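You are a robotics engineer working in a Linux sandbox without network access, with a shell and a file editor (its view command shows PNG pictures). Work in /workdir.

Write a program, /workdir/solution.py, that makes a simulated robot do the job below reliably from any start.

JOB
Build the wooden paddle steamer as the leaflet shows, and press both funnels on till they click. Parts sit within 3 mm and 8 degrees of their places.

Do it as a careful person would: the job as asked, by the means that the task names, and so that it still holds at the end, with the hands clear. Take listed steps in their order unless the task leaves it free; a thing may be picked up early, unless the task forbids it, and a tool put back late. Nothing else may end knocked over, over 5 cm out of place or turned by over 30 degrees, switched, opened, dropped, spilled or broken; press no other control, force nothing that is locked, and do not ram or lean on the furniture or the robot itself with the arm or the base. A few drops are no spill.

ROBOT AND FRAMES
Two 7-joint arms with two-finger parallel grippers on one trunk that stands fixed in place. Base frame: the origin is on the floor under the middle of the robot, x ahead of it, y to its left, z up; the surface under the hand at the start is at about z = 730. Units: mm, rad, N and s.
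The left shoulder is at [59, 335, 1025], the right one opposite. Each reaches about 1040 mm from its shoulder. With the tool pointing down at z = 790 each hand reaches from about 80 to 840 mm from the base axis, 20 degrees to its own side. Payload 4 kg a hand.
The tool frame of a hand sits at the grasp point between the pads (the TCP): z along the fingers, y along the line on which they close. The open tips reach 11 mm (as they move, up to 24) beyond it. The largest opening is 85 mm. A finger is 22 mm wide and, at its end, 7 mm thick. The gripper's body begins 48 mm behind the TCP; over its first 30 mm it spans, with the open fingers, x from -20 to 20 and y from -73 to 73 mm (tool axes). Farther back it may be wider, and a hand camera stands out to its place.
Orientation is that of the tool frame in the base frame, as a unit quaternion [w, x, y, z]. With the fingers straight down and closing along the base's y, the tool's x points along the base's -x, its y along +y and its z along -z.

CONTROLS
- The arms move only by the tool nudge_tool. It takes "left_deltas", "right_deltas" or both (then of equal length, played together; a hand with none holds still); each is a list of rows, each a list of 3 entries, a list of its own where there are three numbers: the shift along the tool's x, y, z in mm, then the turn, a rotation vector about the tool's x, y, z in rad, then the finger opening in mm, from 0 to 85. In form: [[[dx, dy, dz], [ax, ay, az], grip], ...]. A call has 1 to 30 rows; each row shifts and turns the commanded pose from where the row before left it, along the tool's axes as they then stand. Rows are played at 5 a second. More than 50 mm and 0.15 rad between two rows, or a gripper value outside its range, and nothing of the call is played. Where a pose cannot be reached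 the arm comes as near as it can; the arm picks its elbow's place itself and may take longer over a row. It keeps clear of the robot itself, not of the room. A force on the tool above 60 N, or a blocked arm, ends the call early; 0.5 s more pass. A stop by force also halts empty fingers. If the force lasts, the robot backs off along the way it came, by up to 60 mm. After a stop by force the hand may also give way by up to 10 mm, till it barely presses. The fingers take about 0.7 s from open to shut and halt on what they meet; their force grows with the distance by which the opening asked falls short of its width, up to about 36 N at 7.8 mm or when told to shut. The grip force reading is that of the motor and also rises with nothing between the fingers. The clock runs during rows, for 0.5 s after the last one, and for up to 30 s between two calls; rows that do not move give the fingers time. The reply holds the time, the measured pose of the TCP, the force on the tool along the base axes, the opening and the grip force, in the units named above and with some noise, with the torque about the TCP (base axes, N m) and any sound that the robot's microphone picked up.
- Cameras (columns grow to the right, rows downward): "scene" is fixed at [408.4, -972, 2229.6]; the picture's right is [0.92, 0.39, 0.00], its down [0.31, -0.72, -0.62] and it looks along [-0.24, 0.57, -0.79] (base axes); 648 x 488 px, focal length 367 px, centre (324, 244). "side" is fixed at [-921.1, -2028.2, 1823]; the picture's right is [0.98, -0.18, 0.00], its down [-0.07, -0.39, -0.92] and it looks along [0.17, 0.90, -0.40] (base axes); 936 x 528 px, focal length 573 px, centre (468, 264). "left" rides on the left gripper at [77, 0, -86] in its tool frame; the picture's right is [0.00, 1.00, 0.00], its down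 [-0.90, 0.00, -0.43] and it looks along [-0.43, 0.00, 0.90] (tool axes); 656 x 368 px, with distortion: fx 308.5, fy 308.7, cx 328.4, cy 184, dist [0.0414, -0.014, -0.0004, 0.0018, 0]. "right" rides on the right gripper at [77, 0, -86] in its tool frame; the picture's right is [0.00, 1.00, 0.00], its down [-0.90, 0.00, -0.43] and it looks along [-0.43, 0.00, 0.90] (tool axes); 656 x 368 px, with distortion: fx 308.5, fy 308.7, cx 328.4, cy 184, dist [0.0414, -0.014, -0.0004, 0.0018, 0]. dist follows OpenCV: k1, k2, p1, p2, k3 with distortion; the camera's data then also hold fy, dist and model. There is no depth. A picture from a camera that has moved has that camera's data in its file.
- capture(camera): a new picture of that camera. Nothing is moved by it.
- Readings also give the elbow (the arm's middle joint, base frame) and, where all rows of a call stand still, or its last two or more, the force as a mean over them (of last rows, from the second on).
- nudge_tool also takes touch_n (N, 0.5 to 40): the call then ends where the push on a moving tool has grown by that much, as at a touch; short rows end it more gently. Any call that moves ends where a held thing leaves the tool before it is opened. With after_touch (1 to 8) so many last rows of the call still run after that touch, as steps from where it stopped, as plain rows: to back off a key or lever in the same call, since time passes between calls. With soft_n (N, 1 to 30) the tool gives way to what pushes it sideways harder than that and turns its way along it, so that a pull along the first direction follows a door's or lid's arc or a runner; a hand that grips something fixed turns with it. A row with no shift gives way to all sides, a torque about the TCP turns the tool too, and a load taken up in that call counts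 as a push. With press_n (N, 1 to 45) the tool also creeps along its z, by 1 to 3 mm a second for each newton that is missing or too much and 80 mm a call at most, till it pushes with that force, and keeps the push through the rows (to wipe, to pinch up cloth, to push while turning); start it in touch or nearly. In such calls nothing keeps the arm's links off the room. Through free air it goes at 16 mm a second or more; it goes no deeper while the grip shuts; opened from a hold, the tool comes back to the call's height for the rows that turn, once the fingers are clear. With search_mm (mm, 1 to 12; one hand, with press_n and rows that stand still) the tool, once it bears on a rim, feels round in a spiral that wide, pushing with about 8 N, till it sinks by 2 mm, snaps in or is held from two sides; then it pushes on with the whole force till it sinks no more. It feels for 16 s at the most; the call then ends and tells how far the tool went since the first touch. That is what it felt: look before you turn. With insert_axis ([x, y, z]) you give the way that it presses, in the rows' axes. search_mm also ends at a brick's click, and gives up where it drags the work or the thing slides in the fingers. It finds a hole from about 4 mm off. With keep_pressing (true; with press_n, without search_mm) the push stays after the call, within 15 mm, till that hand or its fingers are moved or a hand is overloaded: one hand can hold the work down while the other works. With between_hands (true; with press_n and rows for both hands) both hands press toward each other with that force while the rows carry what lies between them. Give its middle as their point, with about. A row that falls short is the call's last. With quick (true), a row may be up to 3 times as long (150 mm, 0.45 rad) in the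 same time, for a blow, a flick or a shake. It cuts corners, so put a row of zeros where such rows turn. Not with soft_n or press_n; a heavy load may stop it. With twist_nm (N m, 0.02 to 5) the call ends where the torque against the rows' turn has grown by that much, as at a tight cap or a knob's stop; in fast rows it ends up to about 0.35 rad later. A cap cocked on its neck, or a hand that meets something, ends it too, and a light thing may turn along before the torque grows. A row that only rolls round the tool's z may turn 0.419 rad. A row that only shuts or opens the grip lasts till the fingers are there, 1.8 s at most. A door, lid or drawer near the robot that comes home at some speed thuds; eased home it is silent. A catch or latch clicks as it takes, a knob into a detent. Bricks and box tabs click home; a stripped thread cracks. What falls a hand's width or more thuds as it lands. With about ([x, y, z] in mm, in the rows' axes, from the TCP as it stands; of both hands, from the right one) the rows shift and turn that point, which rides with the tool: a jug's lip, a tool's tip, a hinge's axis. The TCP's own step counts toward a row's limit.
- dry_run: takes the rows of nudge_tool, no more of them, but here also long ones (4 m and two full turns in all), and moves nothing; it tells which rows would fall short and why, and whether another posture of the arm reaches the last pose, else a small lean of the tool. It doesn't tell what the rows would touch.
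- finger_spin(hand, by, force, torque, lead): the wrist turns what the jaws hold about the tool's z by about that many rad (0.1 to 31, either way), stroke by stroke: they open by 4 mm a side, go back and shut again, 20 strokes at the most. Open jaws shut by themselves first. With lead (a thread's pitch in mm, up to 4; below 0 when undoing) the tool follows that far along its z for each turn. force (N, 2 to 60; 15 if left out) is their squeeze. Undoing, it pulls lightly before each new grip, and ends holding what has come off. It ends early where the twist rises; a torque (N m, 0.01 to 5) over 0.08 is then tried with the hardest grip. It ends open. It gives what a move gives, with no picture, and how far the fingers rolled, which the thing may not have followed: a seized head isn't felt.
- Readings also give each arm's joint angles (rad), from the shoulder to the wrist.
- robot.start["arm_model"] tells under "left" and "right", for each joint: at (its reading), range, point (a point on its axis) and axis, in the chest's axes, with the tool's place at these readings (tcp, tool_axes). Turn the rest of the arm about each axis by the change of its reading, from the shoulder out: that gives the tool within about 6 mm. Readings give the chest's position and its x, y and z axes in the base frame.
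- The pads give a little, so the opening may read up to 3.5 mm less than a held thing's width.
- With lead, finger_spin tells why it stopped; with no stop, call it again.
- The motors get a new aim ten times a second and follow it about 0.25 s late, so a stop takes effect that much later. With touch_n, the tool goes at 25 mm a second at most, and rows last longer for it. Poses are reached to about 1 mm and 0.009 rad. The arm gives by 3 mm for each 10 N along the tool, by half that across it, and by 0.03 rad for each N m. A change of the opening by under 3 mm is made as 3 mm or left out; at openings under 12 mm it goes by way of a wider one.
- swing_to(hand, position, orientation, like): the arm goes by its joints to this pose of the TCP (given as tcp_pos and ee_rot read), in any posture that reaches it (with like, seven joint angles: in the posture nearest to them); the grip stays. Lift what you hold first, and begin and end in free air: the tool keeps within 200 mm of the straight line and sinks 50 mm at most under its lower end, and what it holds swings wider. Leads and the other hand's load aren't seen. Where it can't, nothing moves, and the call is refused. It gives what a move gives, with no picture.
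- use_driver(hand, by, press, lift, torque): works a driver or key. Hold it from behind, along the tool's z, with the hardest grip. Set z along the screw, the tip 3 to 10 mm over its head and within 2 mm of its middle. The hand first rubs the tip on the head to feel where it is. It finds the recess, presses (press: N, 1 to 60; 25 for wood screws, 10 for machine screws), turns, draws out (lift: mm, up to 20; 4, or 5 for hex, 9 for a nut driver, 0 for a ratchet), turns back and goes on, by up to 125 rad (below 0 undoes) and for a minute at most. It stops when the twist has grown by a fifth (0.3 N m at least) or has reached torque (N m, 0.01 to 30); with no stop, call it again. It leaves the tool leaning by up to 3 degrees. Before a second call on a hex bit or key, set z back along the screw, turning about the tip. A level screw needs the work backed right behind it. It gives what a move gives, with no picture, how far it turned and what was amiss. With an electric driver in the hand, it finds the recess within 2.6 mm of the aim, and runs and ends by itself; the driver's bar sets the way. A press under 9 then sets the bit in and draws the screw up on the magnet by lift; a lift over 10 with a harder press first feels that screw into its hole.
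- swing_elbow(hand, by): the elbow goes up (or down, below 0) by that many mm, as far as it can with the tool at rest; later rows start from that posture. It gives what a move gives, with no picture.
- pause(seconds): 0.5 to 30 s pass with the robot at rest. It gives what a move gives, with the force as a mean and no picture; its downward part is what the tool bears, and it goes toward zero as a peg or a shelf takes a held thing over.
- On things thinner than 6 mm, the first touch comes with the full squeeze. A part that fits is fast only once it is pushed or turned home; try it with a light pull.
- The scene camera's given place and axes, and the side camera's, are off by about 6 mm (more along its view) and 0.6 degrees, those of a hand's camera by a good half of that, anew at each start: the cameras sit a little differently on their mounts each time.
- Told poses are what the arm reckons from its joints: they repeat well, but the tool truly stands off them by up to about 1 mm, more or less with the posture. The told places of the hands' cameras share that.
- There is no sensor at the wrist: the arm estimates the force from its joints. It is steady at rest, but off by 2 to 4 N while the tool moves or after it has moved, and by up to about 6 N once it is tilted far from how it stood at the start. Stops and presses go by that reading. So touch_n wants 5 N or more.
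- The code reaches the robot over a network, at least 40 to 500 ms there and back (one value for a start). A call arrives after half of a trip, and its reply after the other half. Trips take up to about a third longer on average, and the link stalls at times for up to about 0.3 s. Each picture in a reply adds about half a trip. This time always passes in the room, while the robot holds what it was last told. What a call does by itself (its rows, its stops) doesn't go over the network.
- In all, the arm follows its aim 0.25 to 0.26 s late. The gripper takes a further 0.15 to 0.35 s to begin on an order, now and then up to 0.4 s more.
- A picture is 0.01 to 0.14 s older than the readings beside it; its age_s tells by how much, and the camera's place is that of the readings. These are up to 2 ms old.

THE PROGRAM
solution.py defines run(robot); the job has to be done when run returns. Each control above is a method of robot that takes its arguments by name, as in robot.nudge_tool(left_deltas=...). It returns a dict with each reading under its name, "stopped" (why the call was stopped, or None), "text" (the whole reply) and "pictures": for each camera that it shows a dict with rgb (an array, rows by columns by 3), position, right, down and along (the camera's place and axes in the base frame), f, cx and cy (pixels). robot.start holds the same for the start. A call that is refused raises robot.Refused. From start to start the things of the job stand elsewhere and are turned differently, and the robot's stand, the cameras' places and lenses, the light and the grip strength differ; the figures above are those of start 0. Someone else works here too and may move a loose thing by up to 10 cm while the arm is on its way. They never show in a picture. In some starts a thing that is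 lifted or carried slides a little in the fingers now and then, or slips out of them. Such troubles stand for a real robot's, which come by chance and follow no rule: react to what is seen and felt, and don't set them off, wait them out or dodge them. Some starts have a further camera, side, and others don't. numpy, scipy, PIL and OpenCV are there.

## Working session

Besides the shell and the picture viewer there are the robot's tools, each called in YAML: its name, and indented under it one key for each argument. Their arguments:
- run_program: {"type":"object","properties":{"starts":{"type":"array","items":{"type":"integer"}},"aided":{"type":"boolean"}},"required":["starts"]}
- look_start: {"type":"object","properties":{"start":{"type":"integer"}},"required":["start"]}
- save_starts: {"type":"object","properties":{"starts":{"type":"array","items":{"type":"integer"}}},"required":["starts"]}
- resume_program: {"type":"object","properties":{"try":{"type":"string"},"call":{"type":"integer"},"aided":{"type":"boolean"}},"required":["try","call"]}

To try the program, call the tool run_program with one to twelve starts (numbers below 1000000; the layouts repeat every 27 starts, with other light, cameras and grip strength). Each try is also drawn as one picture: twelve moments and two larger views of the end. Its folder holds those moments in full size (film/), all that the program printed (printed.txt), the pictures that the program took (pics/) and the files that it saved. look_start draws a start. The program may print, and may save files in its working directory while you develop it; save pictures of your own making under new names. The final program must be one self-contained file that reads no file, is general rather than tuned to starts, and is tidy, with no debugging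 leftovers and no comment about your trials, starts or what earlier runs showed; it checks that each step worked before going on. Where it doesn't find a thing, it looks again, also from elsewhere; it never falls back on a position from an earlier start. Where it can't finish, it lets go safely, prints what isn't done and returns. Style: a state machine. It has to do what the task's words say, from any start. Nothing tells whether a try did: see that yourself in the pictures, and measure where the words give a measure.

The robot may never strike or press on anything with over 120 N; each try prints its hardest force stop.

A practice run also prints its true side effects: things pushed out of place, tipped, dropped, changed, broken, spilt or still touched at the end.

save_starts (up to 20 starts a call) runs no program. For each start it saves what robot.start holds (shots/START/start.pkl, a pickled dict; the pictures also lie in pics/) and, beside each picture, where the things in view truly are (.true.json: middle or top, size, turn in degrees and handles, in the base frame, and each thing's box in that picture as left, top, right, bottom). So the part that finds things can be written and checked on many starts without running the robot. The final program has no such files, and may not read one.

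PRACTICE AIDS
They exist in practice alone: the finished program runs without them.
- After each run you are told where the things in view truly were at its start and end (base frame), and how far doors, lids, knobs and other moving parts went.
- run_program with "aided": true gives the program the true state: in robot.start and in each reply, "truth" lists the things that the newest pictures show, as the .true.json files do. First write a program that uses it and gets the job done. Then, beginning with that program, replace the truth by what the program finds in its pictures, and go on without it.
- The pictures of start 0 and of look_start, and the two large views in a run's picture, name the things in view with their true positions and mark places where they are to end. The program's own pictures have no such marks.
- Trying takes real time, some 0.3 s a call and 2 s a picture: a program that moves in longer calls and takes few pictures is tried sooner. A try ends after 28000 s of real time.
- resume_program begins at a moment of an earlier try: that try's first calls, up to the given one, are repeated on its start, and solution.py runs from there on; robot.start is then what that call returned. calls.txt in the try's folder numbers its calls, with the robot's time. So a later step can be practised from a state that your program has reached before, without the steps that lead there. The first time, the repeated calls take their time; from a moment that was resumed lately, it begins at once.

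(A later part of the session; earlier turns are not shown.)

View /workdir/v/a.png

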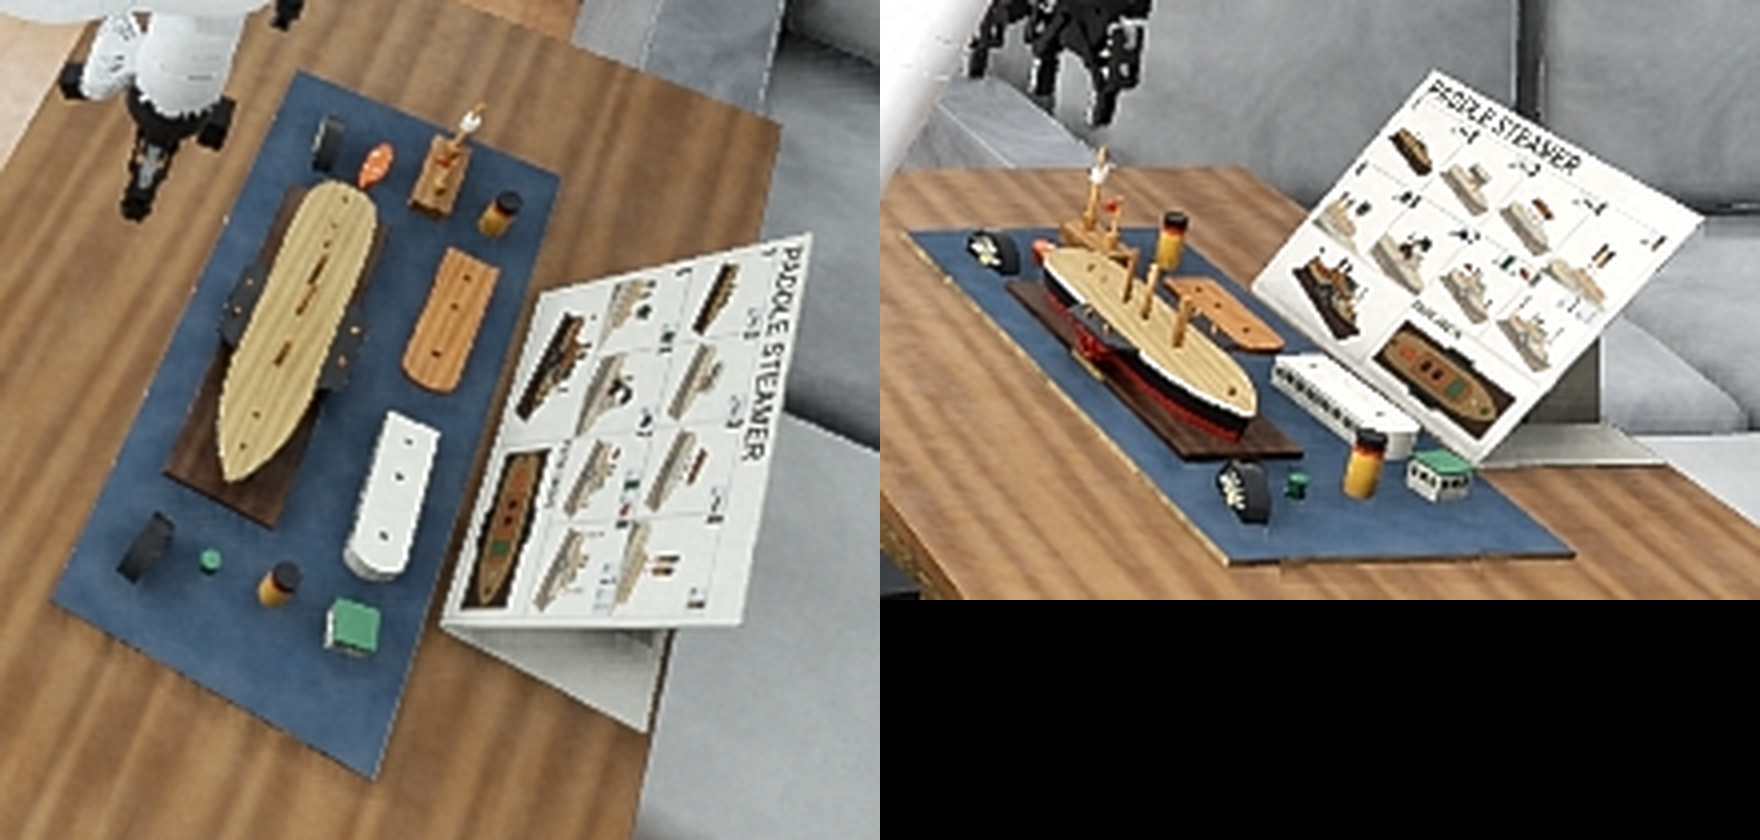

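```bash
cd /workdir; cat > lib0.py <<'E'
import numpy as np, pickle, time
from scipy.spatial.transform import Rotation as Rot
def qR(q): return Rot.from_quat([q[1],q[2],q[3],q[0]]).as_matrix()
def Rz(a): return Rot.from_rotvec([0,0,a]).as_matrix()
def Ry(a): return Rot.from_rotvec([0,a,0]).as_matrix()
def Rx(a): return Rot.from_rotvec([a,0,0]).as_matrix()
DOWN=np.diag([-1.,1,-1])
CAM=np.array([77.,0,-86])
class Bot:
    def __init__(s,robot):
        s.r=robot; s.last=robot.start; s.grip={'left':85,'right':85}; s.n=0; s.pics=[]
    def pose(s,h): return np.array(s.last[h+'_tcp_pos'],float),qR(s.last[h+'_ee_rot'])
    def rows(s,p0,R0,p1,R1,g,step=45,astep=0.14):
        rv=Rot.from_matrix(R0.T@R1).as_rotvec()
        n=int(max(1,np.ceil(np.linalg.norm(p1-p0)/step),np.ceil(np.linalg.norm(rv)/astep)))
        out=[];R=R0
        for i in range(n):
            out.append([list(map(float,R.T@(p1-p0)/n)),list(map(float,rv/n)),float(g)])
            R=R@Rot.from_rotvec(rv/n).as_matrix()
        return out
    def nudge(s,h,rows,**k):
        s.last=s.r.nudge_tool(**{h+'_deltas':rows},**k); return s.last
    def move(s,h,p,R,g=None,step=45,**k):
        if g is not None: s.grip[h]=g
        p0,R0=s.pose(h); rows=s.rows(p0,R0,np.array(p,float),R,s.grip[h],step)
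        while rows:
            r=s.nudge(h,rows[:30],**k); rows=rows[30:]
            if r['stopped']: print('stopped',r['stopped']); break
        p1,R1=s.pose(h)
        print(h,'move err',np.round(p1-p,1),np.round(Rot.from_matrix(R1@R.T).as_rotvec(),3),'t',r['time_s'],list(r.get('pictures',{})))
        return r
    def snap(s,c,tag=''):
        r=s.r.capture(camera=c); p=dict(r['pictures'][c]); p['tag']=tag; p['cam']=c
        for k in ('truth',): 
            if k in r: p[k]=r[k]
        if c in('left','right'): p['tcp']=s.pose(c)
        s.pics.append(p); return p
    def save(s): pickle.dump(s.pics,open('mypics.pkl','wb'))
    def camat(s,h,c,R,**k): return s.move(h,np.array(c)-R@CAM,R,**k)
E
cat > ex1.py <<'E'
def run(robot):
    b=Bot(robot)
    yaw=np.radians(-8)
    b.move('left',[450,400,1050],DOWN)
    R=Rz(yaw)@Ry(np.radians(-20))@DOWN
    r=b.camat('right',[740,-115,1090],R); print(r['text'])
    b.snap('right')
    print(robot.capture(camera='right').keys())
    b.camat('right',[720,-220,1000],R);b.snap('right')
    b.camat('right',[750,-10,1000],R);b.snap('right')
    b.save()
E
cat lib0.py ex1.py > solution.py
```

```text
(no output)
```

run_program:
  starts: [0]
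  aided: true

```text
start 0: the program ran to its end; ended at 10 s after 8 calls; force stops 0; side effects: none; picture: runs/004_start0/film.png
truly, at the start (base frame, mm): steamer hull middle [626.0, -96.0, 796.0], turned -98.0 degrees; saloon block middle [758.0, -233.0, 754.0], turned -95.0 degrees; sun deck middle [790.0, 0.0, 744.0], turned -100.0 degrees; wheelhouse middle [743.0, -379.0, 755.0], turned -86.0 degrees; paddle box middle [624.0, 187.0, 758.0], turned -90.0 degrees; paddle box middle [542.0, -372.0, 758.0], turned -108.0 degrees; lifeboat middle [683.0, 174.0, 748.0], turned -104.0 degrees; capstan middle [604.0, -365.0, 749.0], turned -98.0 degrees; mast middle [759.0, 212.0, 806.0], turned -98.0 degrees; flagstaff middle [743.0, 158.0, 785.0], turned -8.0 degrees; steamer funnel middle [820.0, 145.0, 770.0], turned -98.0 degrees; steamer funnel middle [669.0, -369.0, 770.0], turned -98.0 degrees; mast holder middle [755.0, 184.0, 750.0], turned -98.0 degrees; steamer project board middle [680.0, -103.0, 734.0], turned -98.0 degrees
truly, at the end (base frame, mm): steamer hull middle [626.0, -96.0, 796.0], turned -98.0 degrees; saloon block middle [758.0, -233.0, 754.0], turned -95.0 degrees; sun deck middle [790.0, 0.0, 744.0], turned -100.0 degrees; wheelhouse middle [743.0, -379.0, 755.0], turned -86.0 degrees; paddle box middle [624.0, 187.0, 758.0], turned -90.0 degrees; paddle box middle [542.0, -372.0, 758.0], turned -108.0 degrees; lifeboat middle [683.0, 174.0, 748.0], turned -104.0 degrees; capstan middle [604.0, -365.0, 749.0], turned -98.0 degrees; mast middle [759.0, 212.0, 806.0], turned -98.0 degrees; flagstaff middle [743.0, 158.0, 785.0], turned -8.0 degrees; steamer funnel middle [820.0, 145.0, 770.0], turned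 -98.0 degrees; steamer funnel middle [669.0, -369.0, 770.0], turned -98.0 degrees; paddle steamer leaflet middle [950.0, -140.0, 863.0], turned -98.0 degrees; steamer project board middle [680.0, -103.0, 734.0], turned -98.0 degrees; mast holder middle [755.0, 184.0, 750.0], turned -98.0 degrees
left move err [ 0.5 -1.2  0.5] [ 0.    -0.002  0.   ] t 2.5 []
right move err [-53.8  -5.3   4.8] [0.004 0.039 0.02 ] t 5.3 []
time_s: 5.3
left_tcp_pos: [450.4, 398.9, 1050.6]
left_ee_rot: [0.001, -0.001, 1.0, 0.0]
left_wrist_force: [0.0, -0.4, 1.4]
left_moment: [-0.03, -0.15, 0.03]
left_grip_width: 85.3
left_grasp_force: 0.1
left_joint angles: [-0.867, 0.353, -0.958, 1.573, 0.293, 1.367, 3.021]
left_elbow: [145.1, 442.0, 1421.0]
right_tcp_pos: [787.0, -134.5, 1040.3]
right_ee_rot: [0.154, 0.059, 0.986, -0.01]
right_wrist_force: [-1.0, -1.1, 0.0]
right_moment: [0.26, 0.04, -0.14]
right_grip_width: 85.3
right_grasp_force: 0.1
right_joint angles: [0.311, 1.136, -0.6, 0.026, 0.73, 1.702, 2.733]
right_elbow: [423.8, -220.0, 1205.0]
right hand out of reach, approached as far as the arm can: row 9 (row 9: joint 4 at its end (1 is at the shoulder); short by 12.0 mm and 0.0 rad)
right joints allow a turn about the tool's z of: [5.76, -0.349]
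chest position: [0.0, -0.0, 1024.9]
chest axes: [[1.0, 0.0, 0.0], [0.0, 1.0, 0.0], [0.0, 0.0, 1.0]]
dict_keys(['stopped', 'text', 'taken', 'truth', 'pictures'])
right move err [ 1.   0.6 -0. ] [ 0.007 -0.    -0.004] t 7.2 []
right move err [-15.6 -96.4  -1.2] [ 0.002 -0.008 -0.002] t 9.7 []
```

```bash
cd /workdir; ls -R runs/004_start0; cat runs/004_start0/calls.txt; cat > show.py <<'E'
import sys,pickle,numpy as np,cv2
def montage(ims,cols,scale=1,rot=False,out='v/a.png'):
    L=[]
    for i,im in enumerate(ims):
        if rot: im=im[::-1,::-1]
        im=cv2.resize(np.ascontiguousarray(im),None,fx=scale,fy=scale,interpolation=cv2.INTER_CUBIC)
        L.append(im)
    H=max(i.shape[0] for i in L);W=max(i.shape[1] for i in L)
    rows=(len(L)+cols-1)//cols
    M=np.zeros((rows*H,cols*W,3),np.uint8)
    for i,im in enumerate(L): M[i//cols*H:i//cols*H+im.shape[0],i%cols*W:i%cols*W+im.shape[1]]=im
    cv2.imwrite(out,M[:,:,::-1])
if __name__=='__main__':
    P=pickle.load(open(sys.argv[1]+'/mypics.pkl','rb'))
    idx=eval(sys.argv[2]); 
    montage([P[i]['rgb'] for i in idx],int(sys.argv[3]),float(sys.argv[4]),len(sys.argv)>5 and sys.argv[5]=='r', sys.argv[6] if len(sys.argv)>6 else 'v/a.png')
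E
python3 show.py runs/004_start0 "[0,1]" 1 2.2 r
```

```text
runs/004_start0:
calls.txt
film
film.png
mypics.pkl
pics
printed.txt
solution.py

runs/004_start0/film:
00_0s.png
01_0s.png
02_0s.png
03_5s.png
04_5s.png
05_5s.png
06_5s.png
07_5s.png
08_5s.png
09_10s.png
10_10s.png
11_10s.png

runs/004_start0/pics:
000_left.json
000_left.png
000_right.json
000_right.png
000_scene.json
000_scene.png
000_side.json
000_side.png
004_right.json
004_right.png
005_right.json
005_right.png
007_right.json
007_right.png
009_right.json
009_right.png
1 2.5 s nudge_tool
2 5.3 s nudge_tool
3 5.4 s capture
4 5.5 s capture
5 7.2 s nudge_tool
6 7.3 s capture
7 9.7 s nudge_tool
8 9.7 s capture
```

View /workdir/v/a.png

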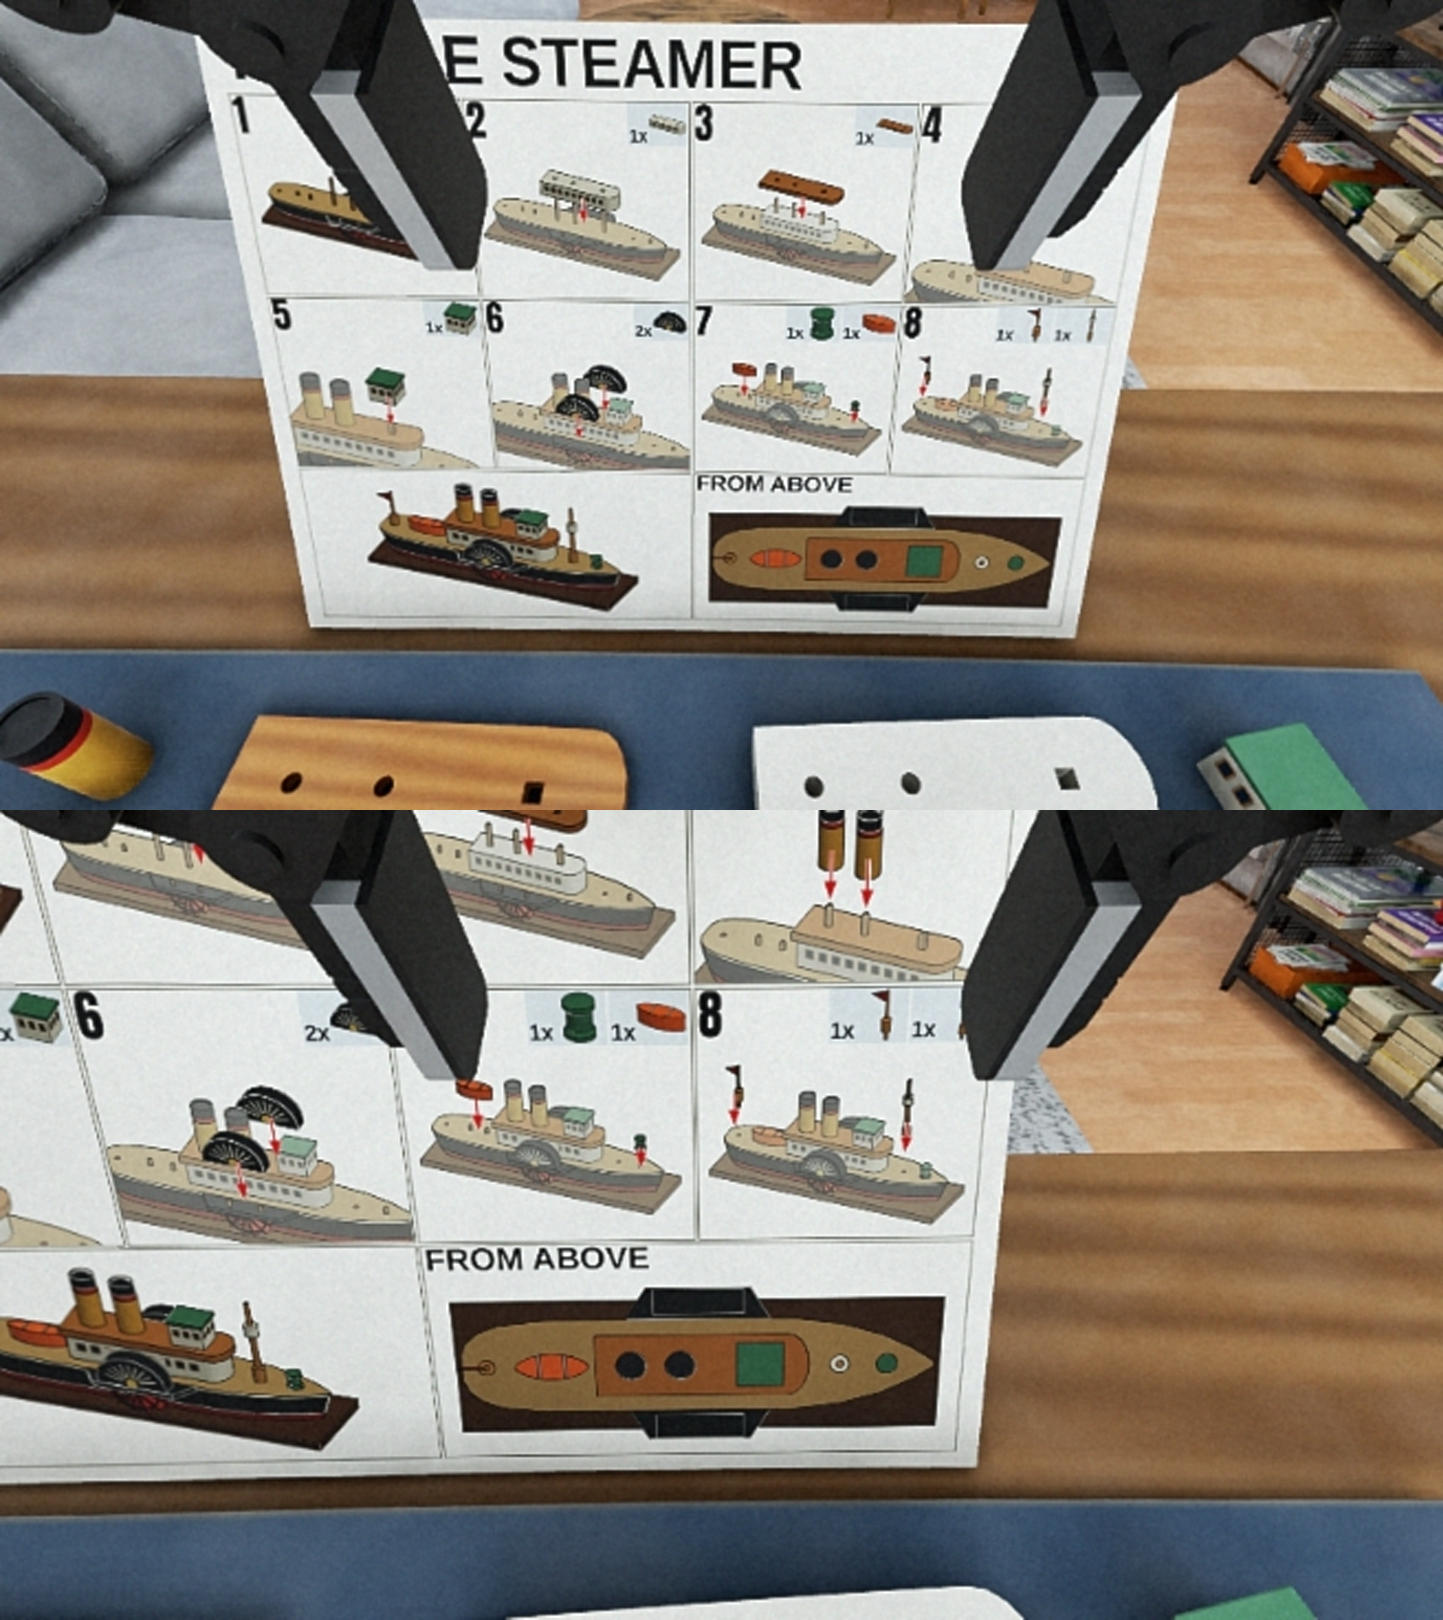

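```bash
cd /workdir; cat >> lib0.py <<'E'
def lookR(az,el):
    """tool axes for a camera that looks toward azimuth az, el off the vertical"""
    return Rz(az)@Ry(-(el-np.radians(25.5)))@DOWN
def turn(b,h,ang,g=None):
    n=int(np.ceil(abs(ang)/0.4))
    b.nudge(h,[[[0,0,0],[0,0,ang/n],b.grip[h]]]*n)
E
cat > ex2.py <<'E'
def run(robot):
    b=Bot(robot)
    yaw=np.radians(-98); H=Rz(yaw); o=np.array([626,-96,739.])
    def view(h,t,az,el,d,tag=''):
        t=o+H@np.array(t,float); R=lookR(yaw+np.radians(az),np.radians(el))
        v=R@np.array([-.43,0,.903])
        b.camat(h,t-v*d,R); b.snap(h,tag)
    b.move('left',[450,450,1050],DOWN)
    b.move('right',[500,-150,1050],DOWN)
    turn(b,'right',np.pi)
    view('right',[0,20,50],-90,0,330)
    view('right',[120,0,55],-90,0,190)
    view('right',[0,0,55],-90,0,200)
    view('right',[-120,0,55],-90,0,190)
    view('right',[0,0,55],-90,25,220)
    view('right',[117,140,30],-90,0,190)
    view('right',[265,110,30],-90,0,200)
    view('right',[275,-20,20],-90,0,170)
    view('right',[275,-20,20],-90,30,190)
    b.move('right',[500,-250,1000],b.pose('right')[1])
    view('right',[0,0,60],-180,45,280)
    view('right',[100,0,60],-180,55,220)
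    view('right',[260,100,20],-180,45,200)
    view('right',[270,-20,20],-180,45,180)
    view('right',[270,-20,20],120,50,180)
    view('right',[260,100,20],110,45,200)
    view('right',[60,0,70],100,60,220)
    view('right',[0,0,70],95,75,250)
    b.move('right',[450,-450,1050],b.pose('right')[1])
    turn(b,'left',np.pi)
    view('left',[-117,140,10],-90,-10,200)
    view('left',[-280,-10,20],-90,0,200)
    view('left',[-290,100,40],-90,0,250)
    b.move('left',[500,250,1000],b.pose('left')[1])
    view('left',[-280,-10,20],0,45,200)
    view('left',[-120,0,60],0,45,200)
    b.move('left',[500,250,1000],b.pose('left')[1])
    turn(b,'left',-np.pi)
    view('left',[-290,60,40],100,45,220)
    view('left',[-295,90,70],100,70,220)
    view('left',[-280,-30,20],100,55,170)
    view('left',[-120,0,60],100,60,200)
    b.save()
E
cat lib0.py ex2.py > solution.py
```

```text
(no output)
```

run_program:
  starts: [0]

```text
start 0: the program ran to its end; ended at 63 s after 61 calls; force stops 0; side effects: none; picture: runs/005_start0/film.png
truly, at the start (base frame, mm): steamer hull middle [626.0, -96.0, 796.0], turned -98.0 degrees; saloon block middle [758.0, -233.0, 754.0], turned -95.0 degrees; sun deck middle [790.0, 0.0, 744.0], turned -100.0 degrees; wheelhouse middle [743.0, -379.0, 755.0], turned -86.0 degrees; paddle box middle [624.0, 187.0, 758.0], turned -90.0 degrees; paddle box middle [542.0, -372.0, 758.0], turned -108.0 degrees; lifeboat middle [683.0, 174.0, 748.0], turned -104.0 degrees; capstan middle [604.0, -365.0, 749.0], turned -98.0 degrees; mast middle [759.0, 212.0, 806.0], turned -98.0 degrees; flagstaff middle [743.0, 158.0, 785.0], turned -8.0 degrees; steamer funnel middle [820.0, 145.0, 770.0], turned -98.0 degrees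; steamer funnel middle [669.0, -369.0, 770.0], turned -98.0 degrees; mast holder middle [755.0, 184.0, 750.0], turned -98.0 degrees; steamer project board middle [680.0, -103.0, 734.0], turned -98.0 degrees
truly, at the end (base frame, mm): steamer hull middle [626.0, -96.0, 796.0], turned -98.0 degrees; saloon block middle [758.0, -233.0, 754.0], turned -95.0 degrees; sun deck middle [790.0, 0.0, 744.0], turned -100.0 degrees; wheelhouse middle [743.0, -379.0, 755.0], turned -86.0 degrees; paddle box middle [624.0, 187.0, 758.0], turned -90.0 degrees; paddle box middle [516.0, -356.0, 758.0], turned -106.0 degrees; lifeboat middle [683.0, 174.0, 748.0], turned -104.0 degrees; capstan middle [604.0, -365.0, 749.0], turned -98.0 degrees; mast middle [759.0, 212.0, 806.0], turned -98.0 degrees; flagstaff middle [743.0, 158.0, 785.0], turned -8.0 degrees; steamer funnel middle [820.0, 145.0, 770.0], turned -98.0 degrees; steamer funnel middle [669.0, -369.0, 770.0], turned -98.0 degrees; steamer project board middle [680.0, -103.0, 734.0], turned -98.0 degrees; mast holder middle [755.0, 184.0, 750.0], turned -98.0 degrees; paddle steamer leaflet middle [950.0, -140.0, 863.0], turned -98.0 degrees
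left move err [ 0.3 -0.7  0.7] [-0.004 -0.006  0.   ] t 2.0 []
right move err [0.4 0.3 0. ] [0.002 0.004 0.002] t 3.0 []
right move err [-0.   0.2 -1.4] [ 0.004  0.006 -0.001] t 7.4 []
right move err [ 1.2 -1.   1.2] [-0.003 -0.003 -0.001] t 9.4 []
right move err [-0.2  0.8 -0.4] [-0.009 -0.003 -0.002] t 10.7 []
right move err [-0.7  0.6  0.4] [0.003 0.    0.001] t 12.0 []
right move err [-0.6  0.  -0.3] [0.007 0.004 0.006] t 13.5 []
right move err [ 0.9 -0.4  0. ] [-0.     0.002 -0.004] t 15.0 []
right move err [ 0.9 -0.2  0.3] [-0.004 -0.001  0.001] t 17.2 []
right move err [-1.  -0.2 -0.3] [ 0.002 -0.004  0.003] t 18.8 []
right move err [ 0.3 -0.7  0.7] [-0.002 -0.    -0.003] t 21.8 []
right move err [0.3 0.  0.2] [0. 0. 0.] t 23.6 []
right move err [ 0.2  0.5 -0.9] [-0.001  0.007 -0.003] t 26.6 []
right move err [-0.2 -0.4  0.8] [ 0.005 -0.001  0.005] t 27.9 []
right move err [ 1.  -1.  -0.1] [0.001 0.001 0.001] t 29.4 []
right move err [-0.6  0.6  0.1] [ 0.001 -0.01  -0.003] t 30.7 []
right move err [0.4 0.3 0.1] [-0.001  0.005  0.003] t 33.2 []
right move err [ 0.4  0.  -0.5] [-0.004  0.009 -0.001] t 34.5 []
right move err [-0.7 -0.5 -1.5] [-0.002 -0.005 -0.   ] t 37.2 []
right move err [ 0.1 -0.1  0.3] [ 0.007 -0.004 -0.002] t 38.5 []
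right move err [  32.3  229.8 -109.4] [-0.001  0.    -0.003] t 40.9 []
left move err [-279.9  432.3  213.8] [-0.734  0.334  2.413] t 43.4 []
left move err [-169.1  249.8  195.7] [-0.537  0.231  2.444] t 44.3 []
left move err [-278.6  253.4  124.3] [-0.537  0.231  2.444] t 45.1 []
left move err [-0.1  0.2 -1.3] [0.005 0.002 0.002] t 46.9 []
left move err [-109.3   17.2  102.3] [0.229 0.054 0.621] t 48.3 []
left move err [-97.  174.3  62. ] [0.231 0.052 0.614] t 49.2 []
left move err [ 0.2  1.  -0.6] [-0.    -0.004  0.003] t 50.5 []
left move err [1.5 0.3 1.2] [ 0.006 -0.005  0.003] t 57.1 []
left move err [-0.2  0.9 -0.3] [-0.002  0.005 -0.003] t 58.9 []
left move err [-0.8 -1.1 -0.3] [-0.001 -0.001  0.002] t 60.2 []
left move err [1.7 1.4 0.2] [0.001 0.001 0.003] t 62.5 []
```

```bash
cd /workdir; python3 show.py runs/005_start0 "[0,1,2,3,4,5]" 2 1.4 n v/a.png; python3 show.py runs/005_start0 "[6,7,8,9,10,11]" 2 1.4 r v/b.png
```

```text
(no output)
```

View /workdir/v/a.png

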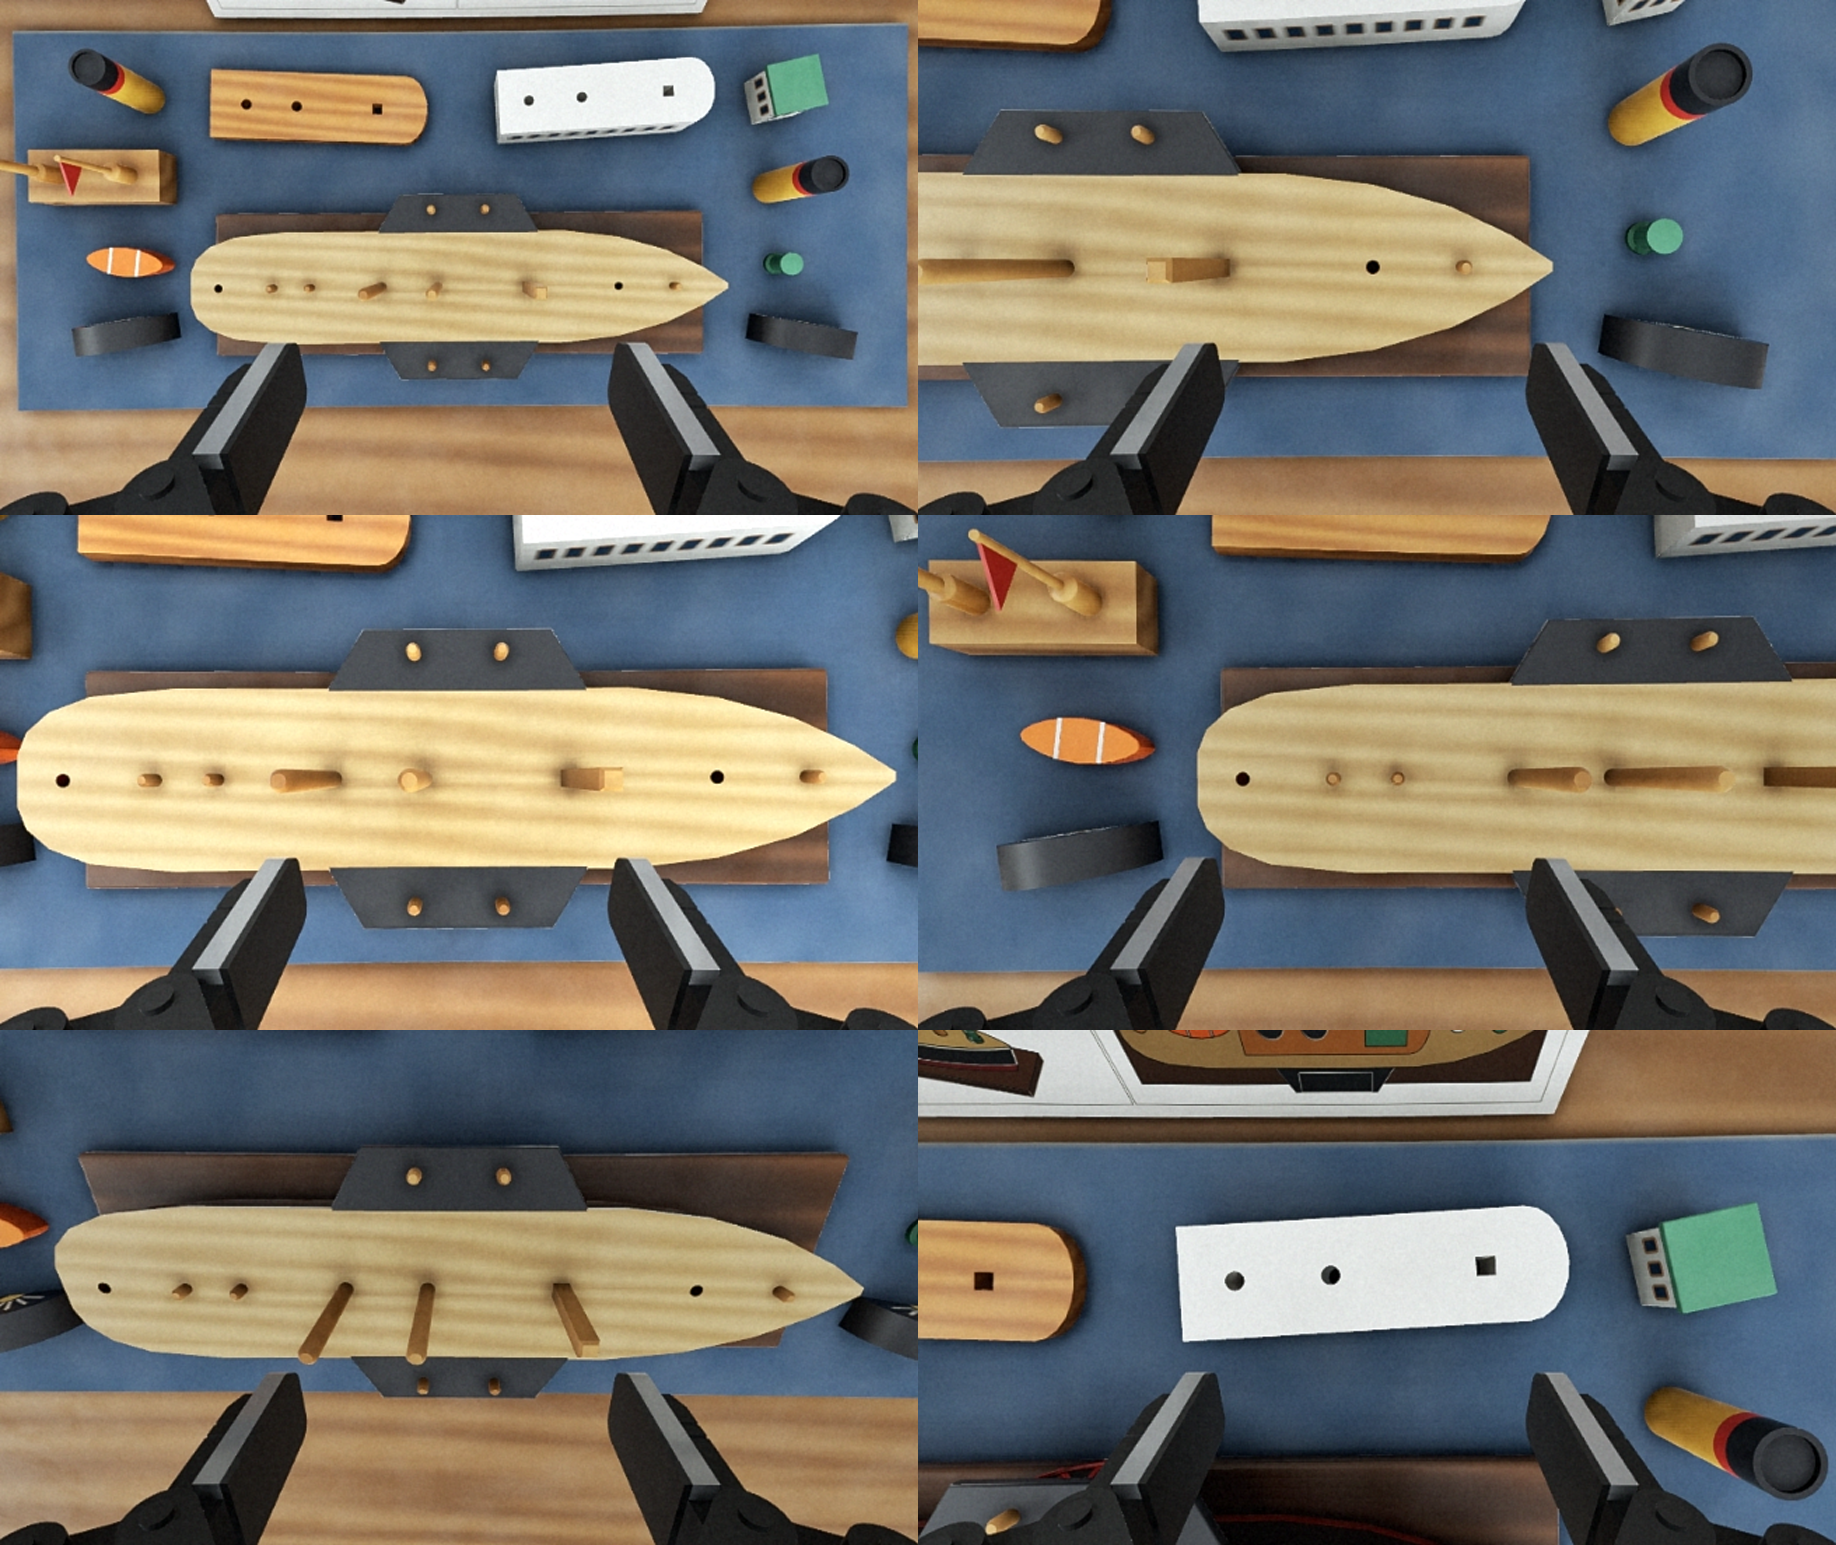

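View /workdir/v/b.png

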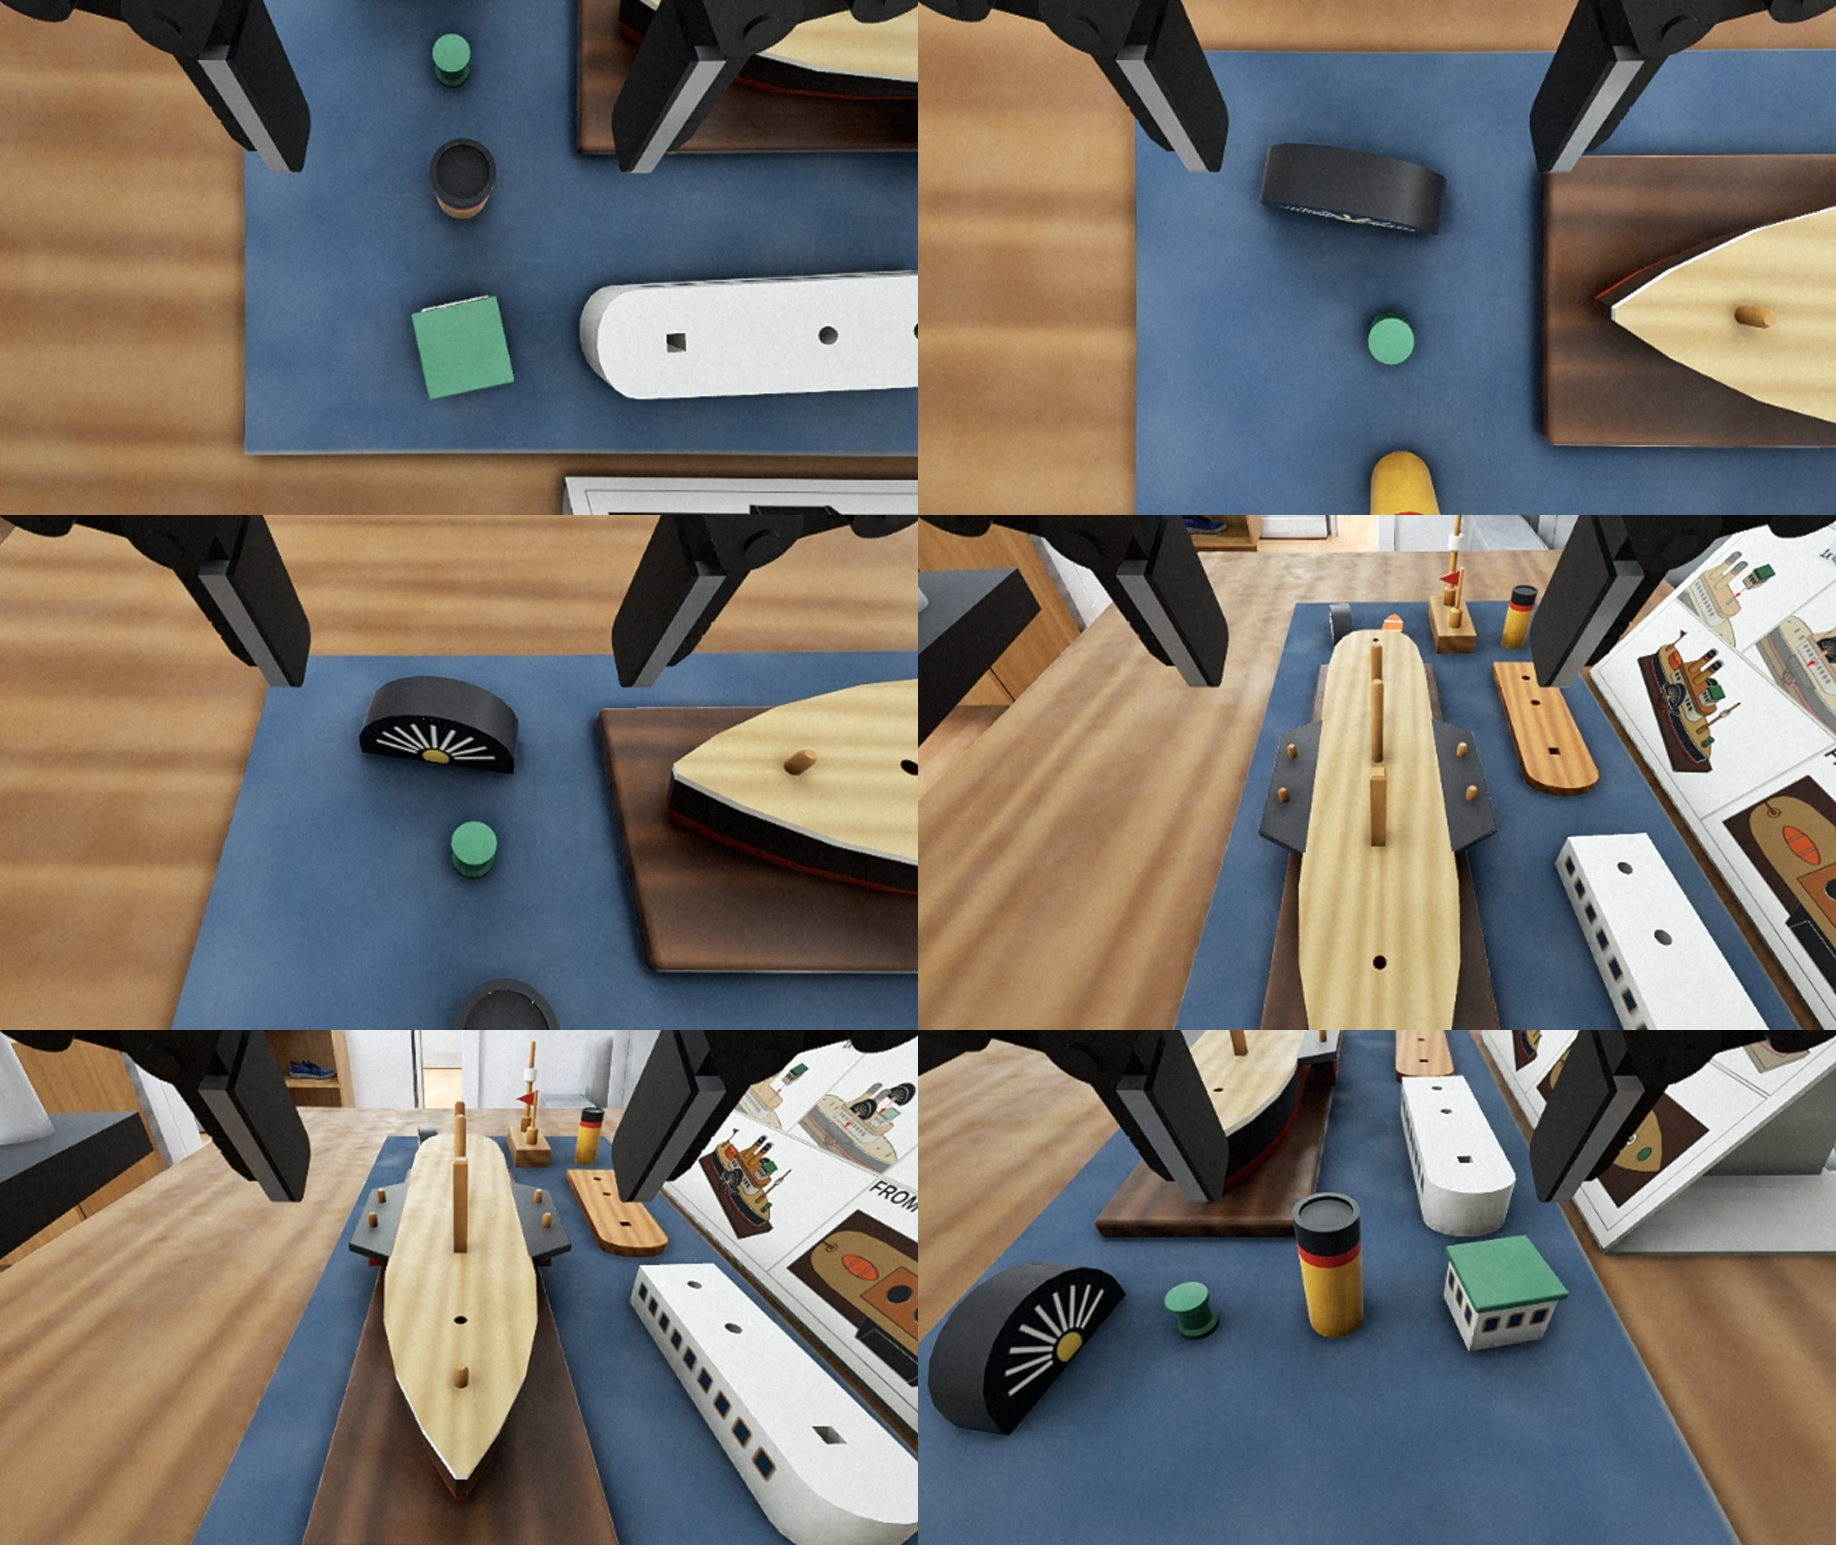

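```bash
cd /workdir; python3 show.py runs/005_start0 "[12,13,15,22,23,24]" 2 1.4 r v/a.png
```

```text
(no output)
```

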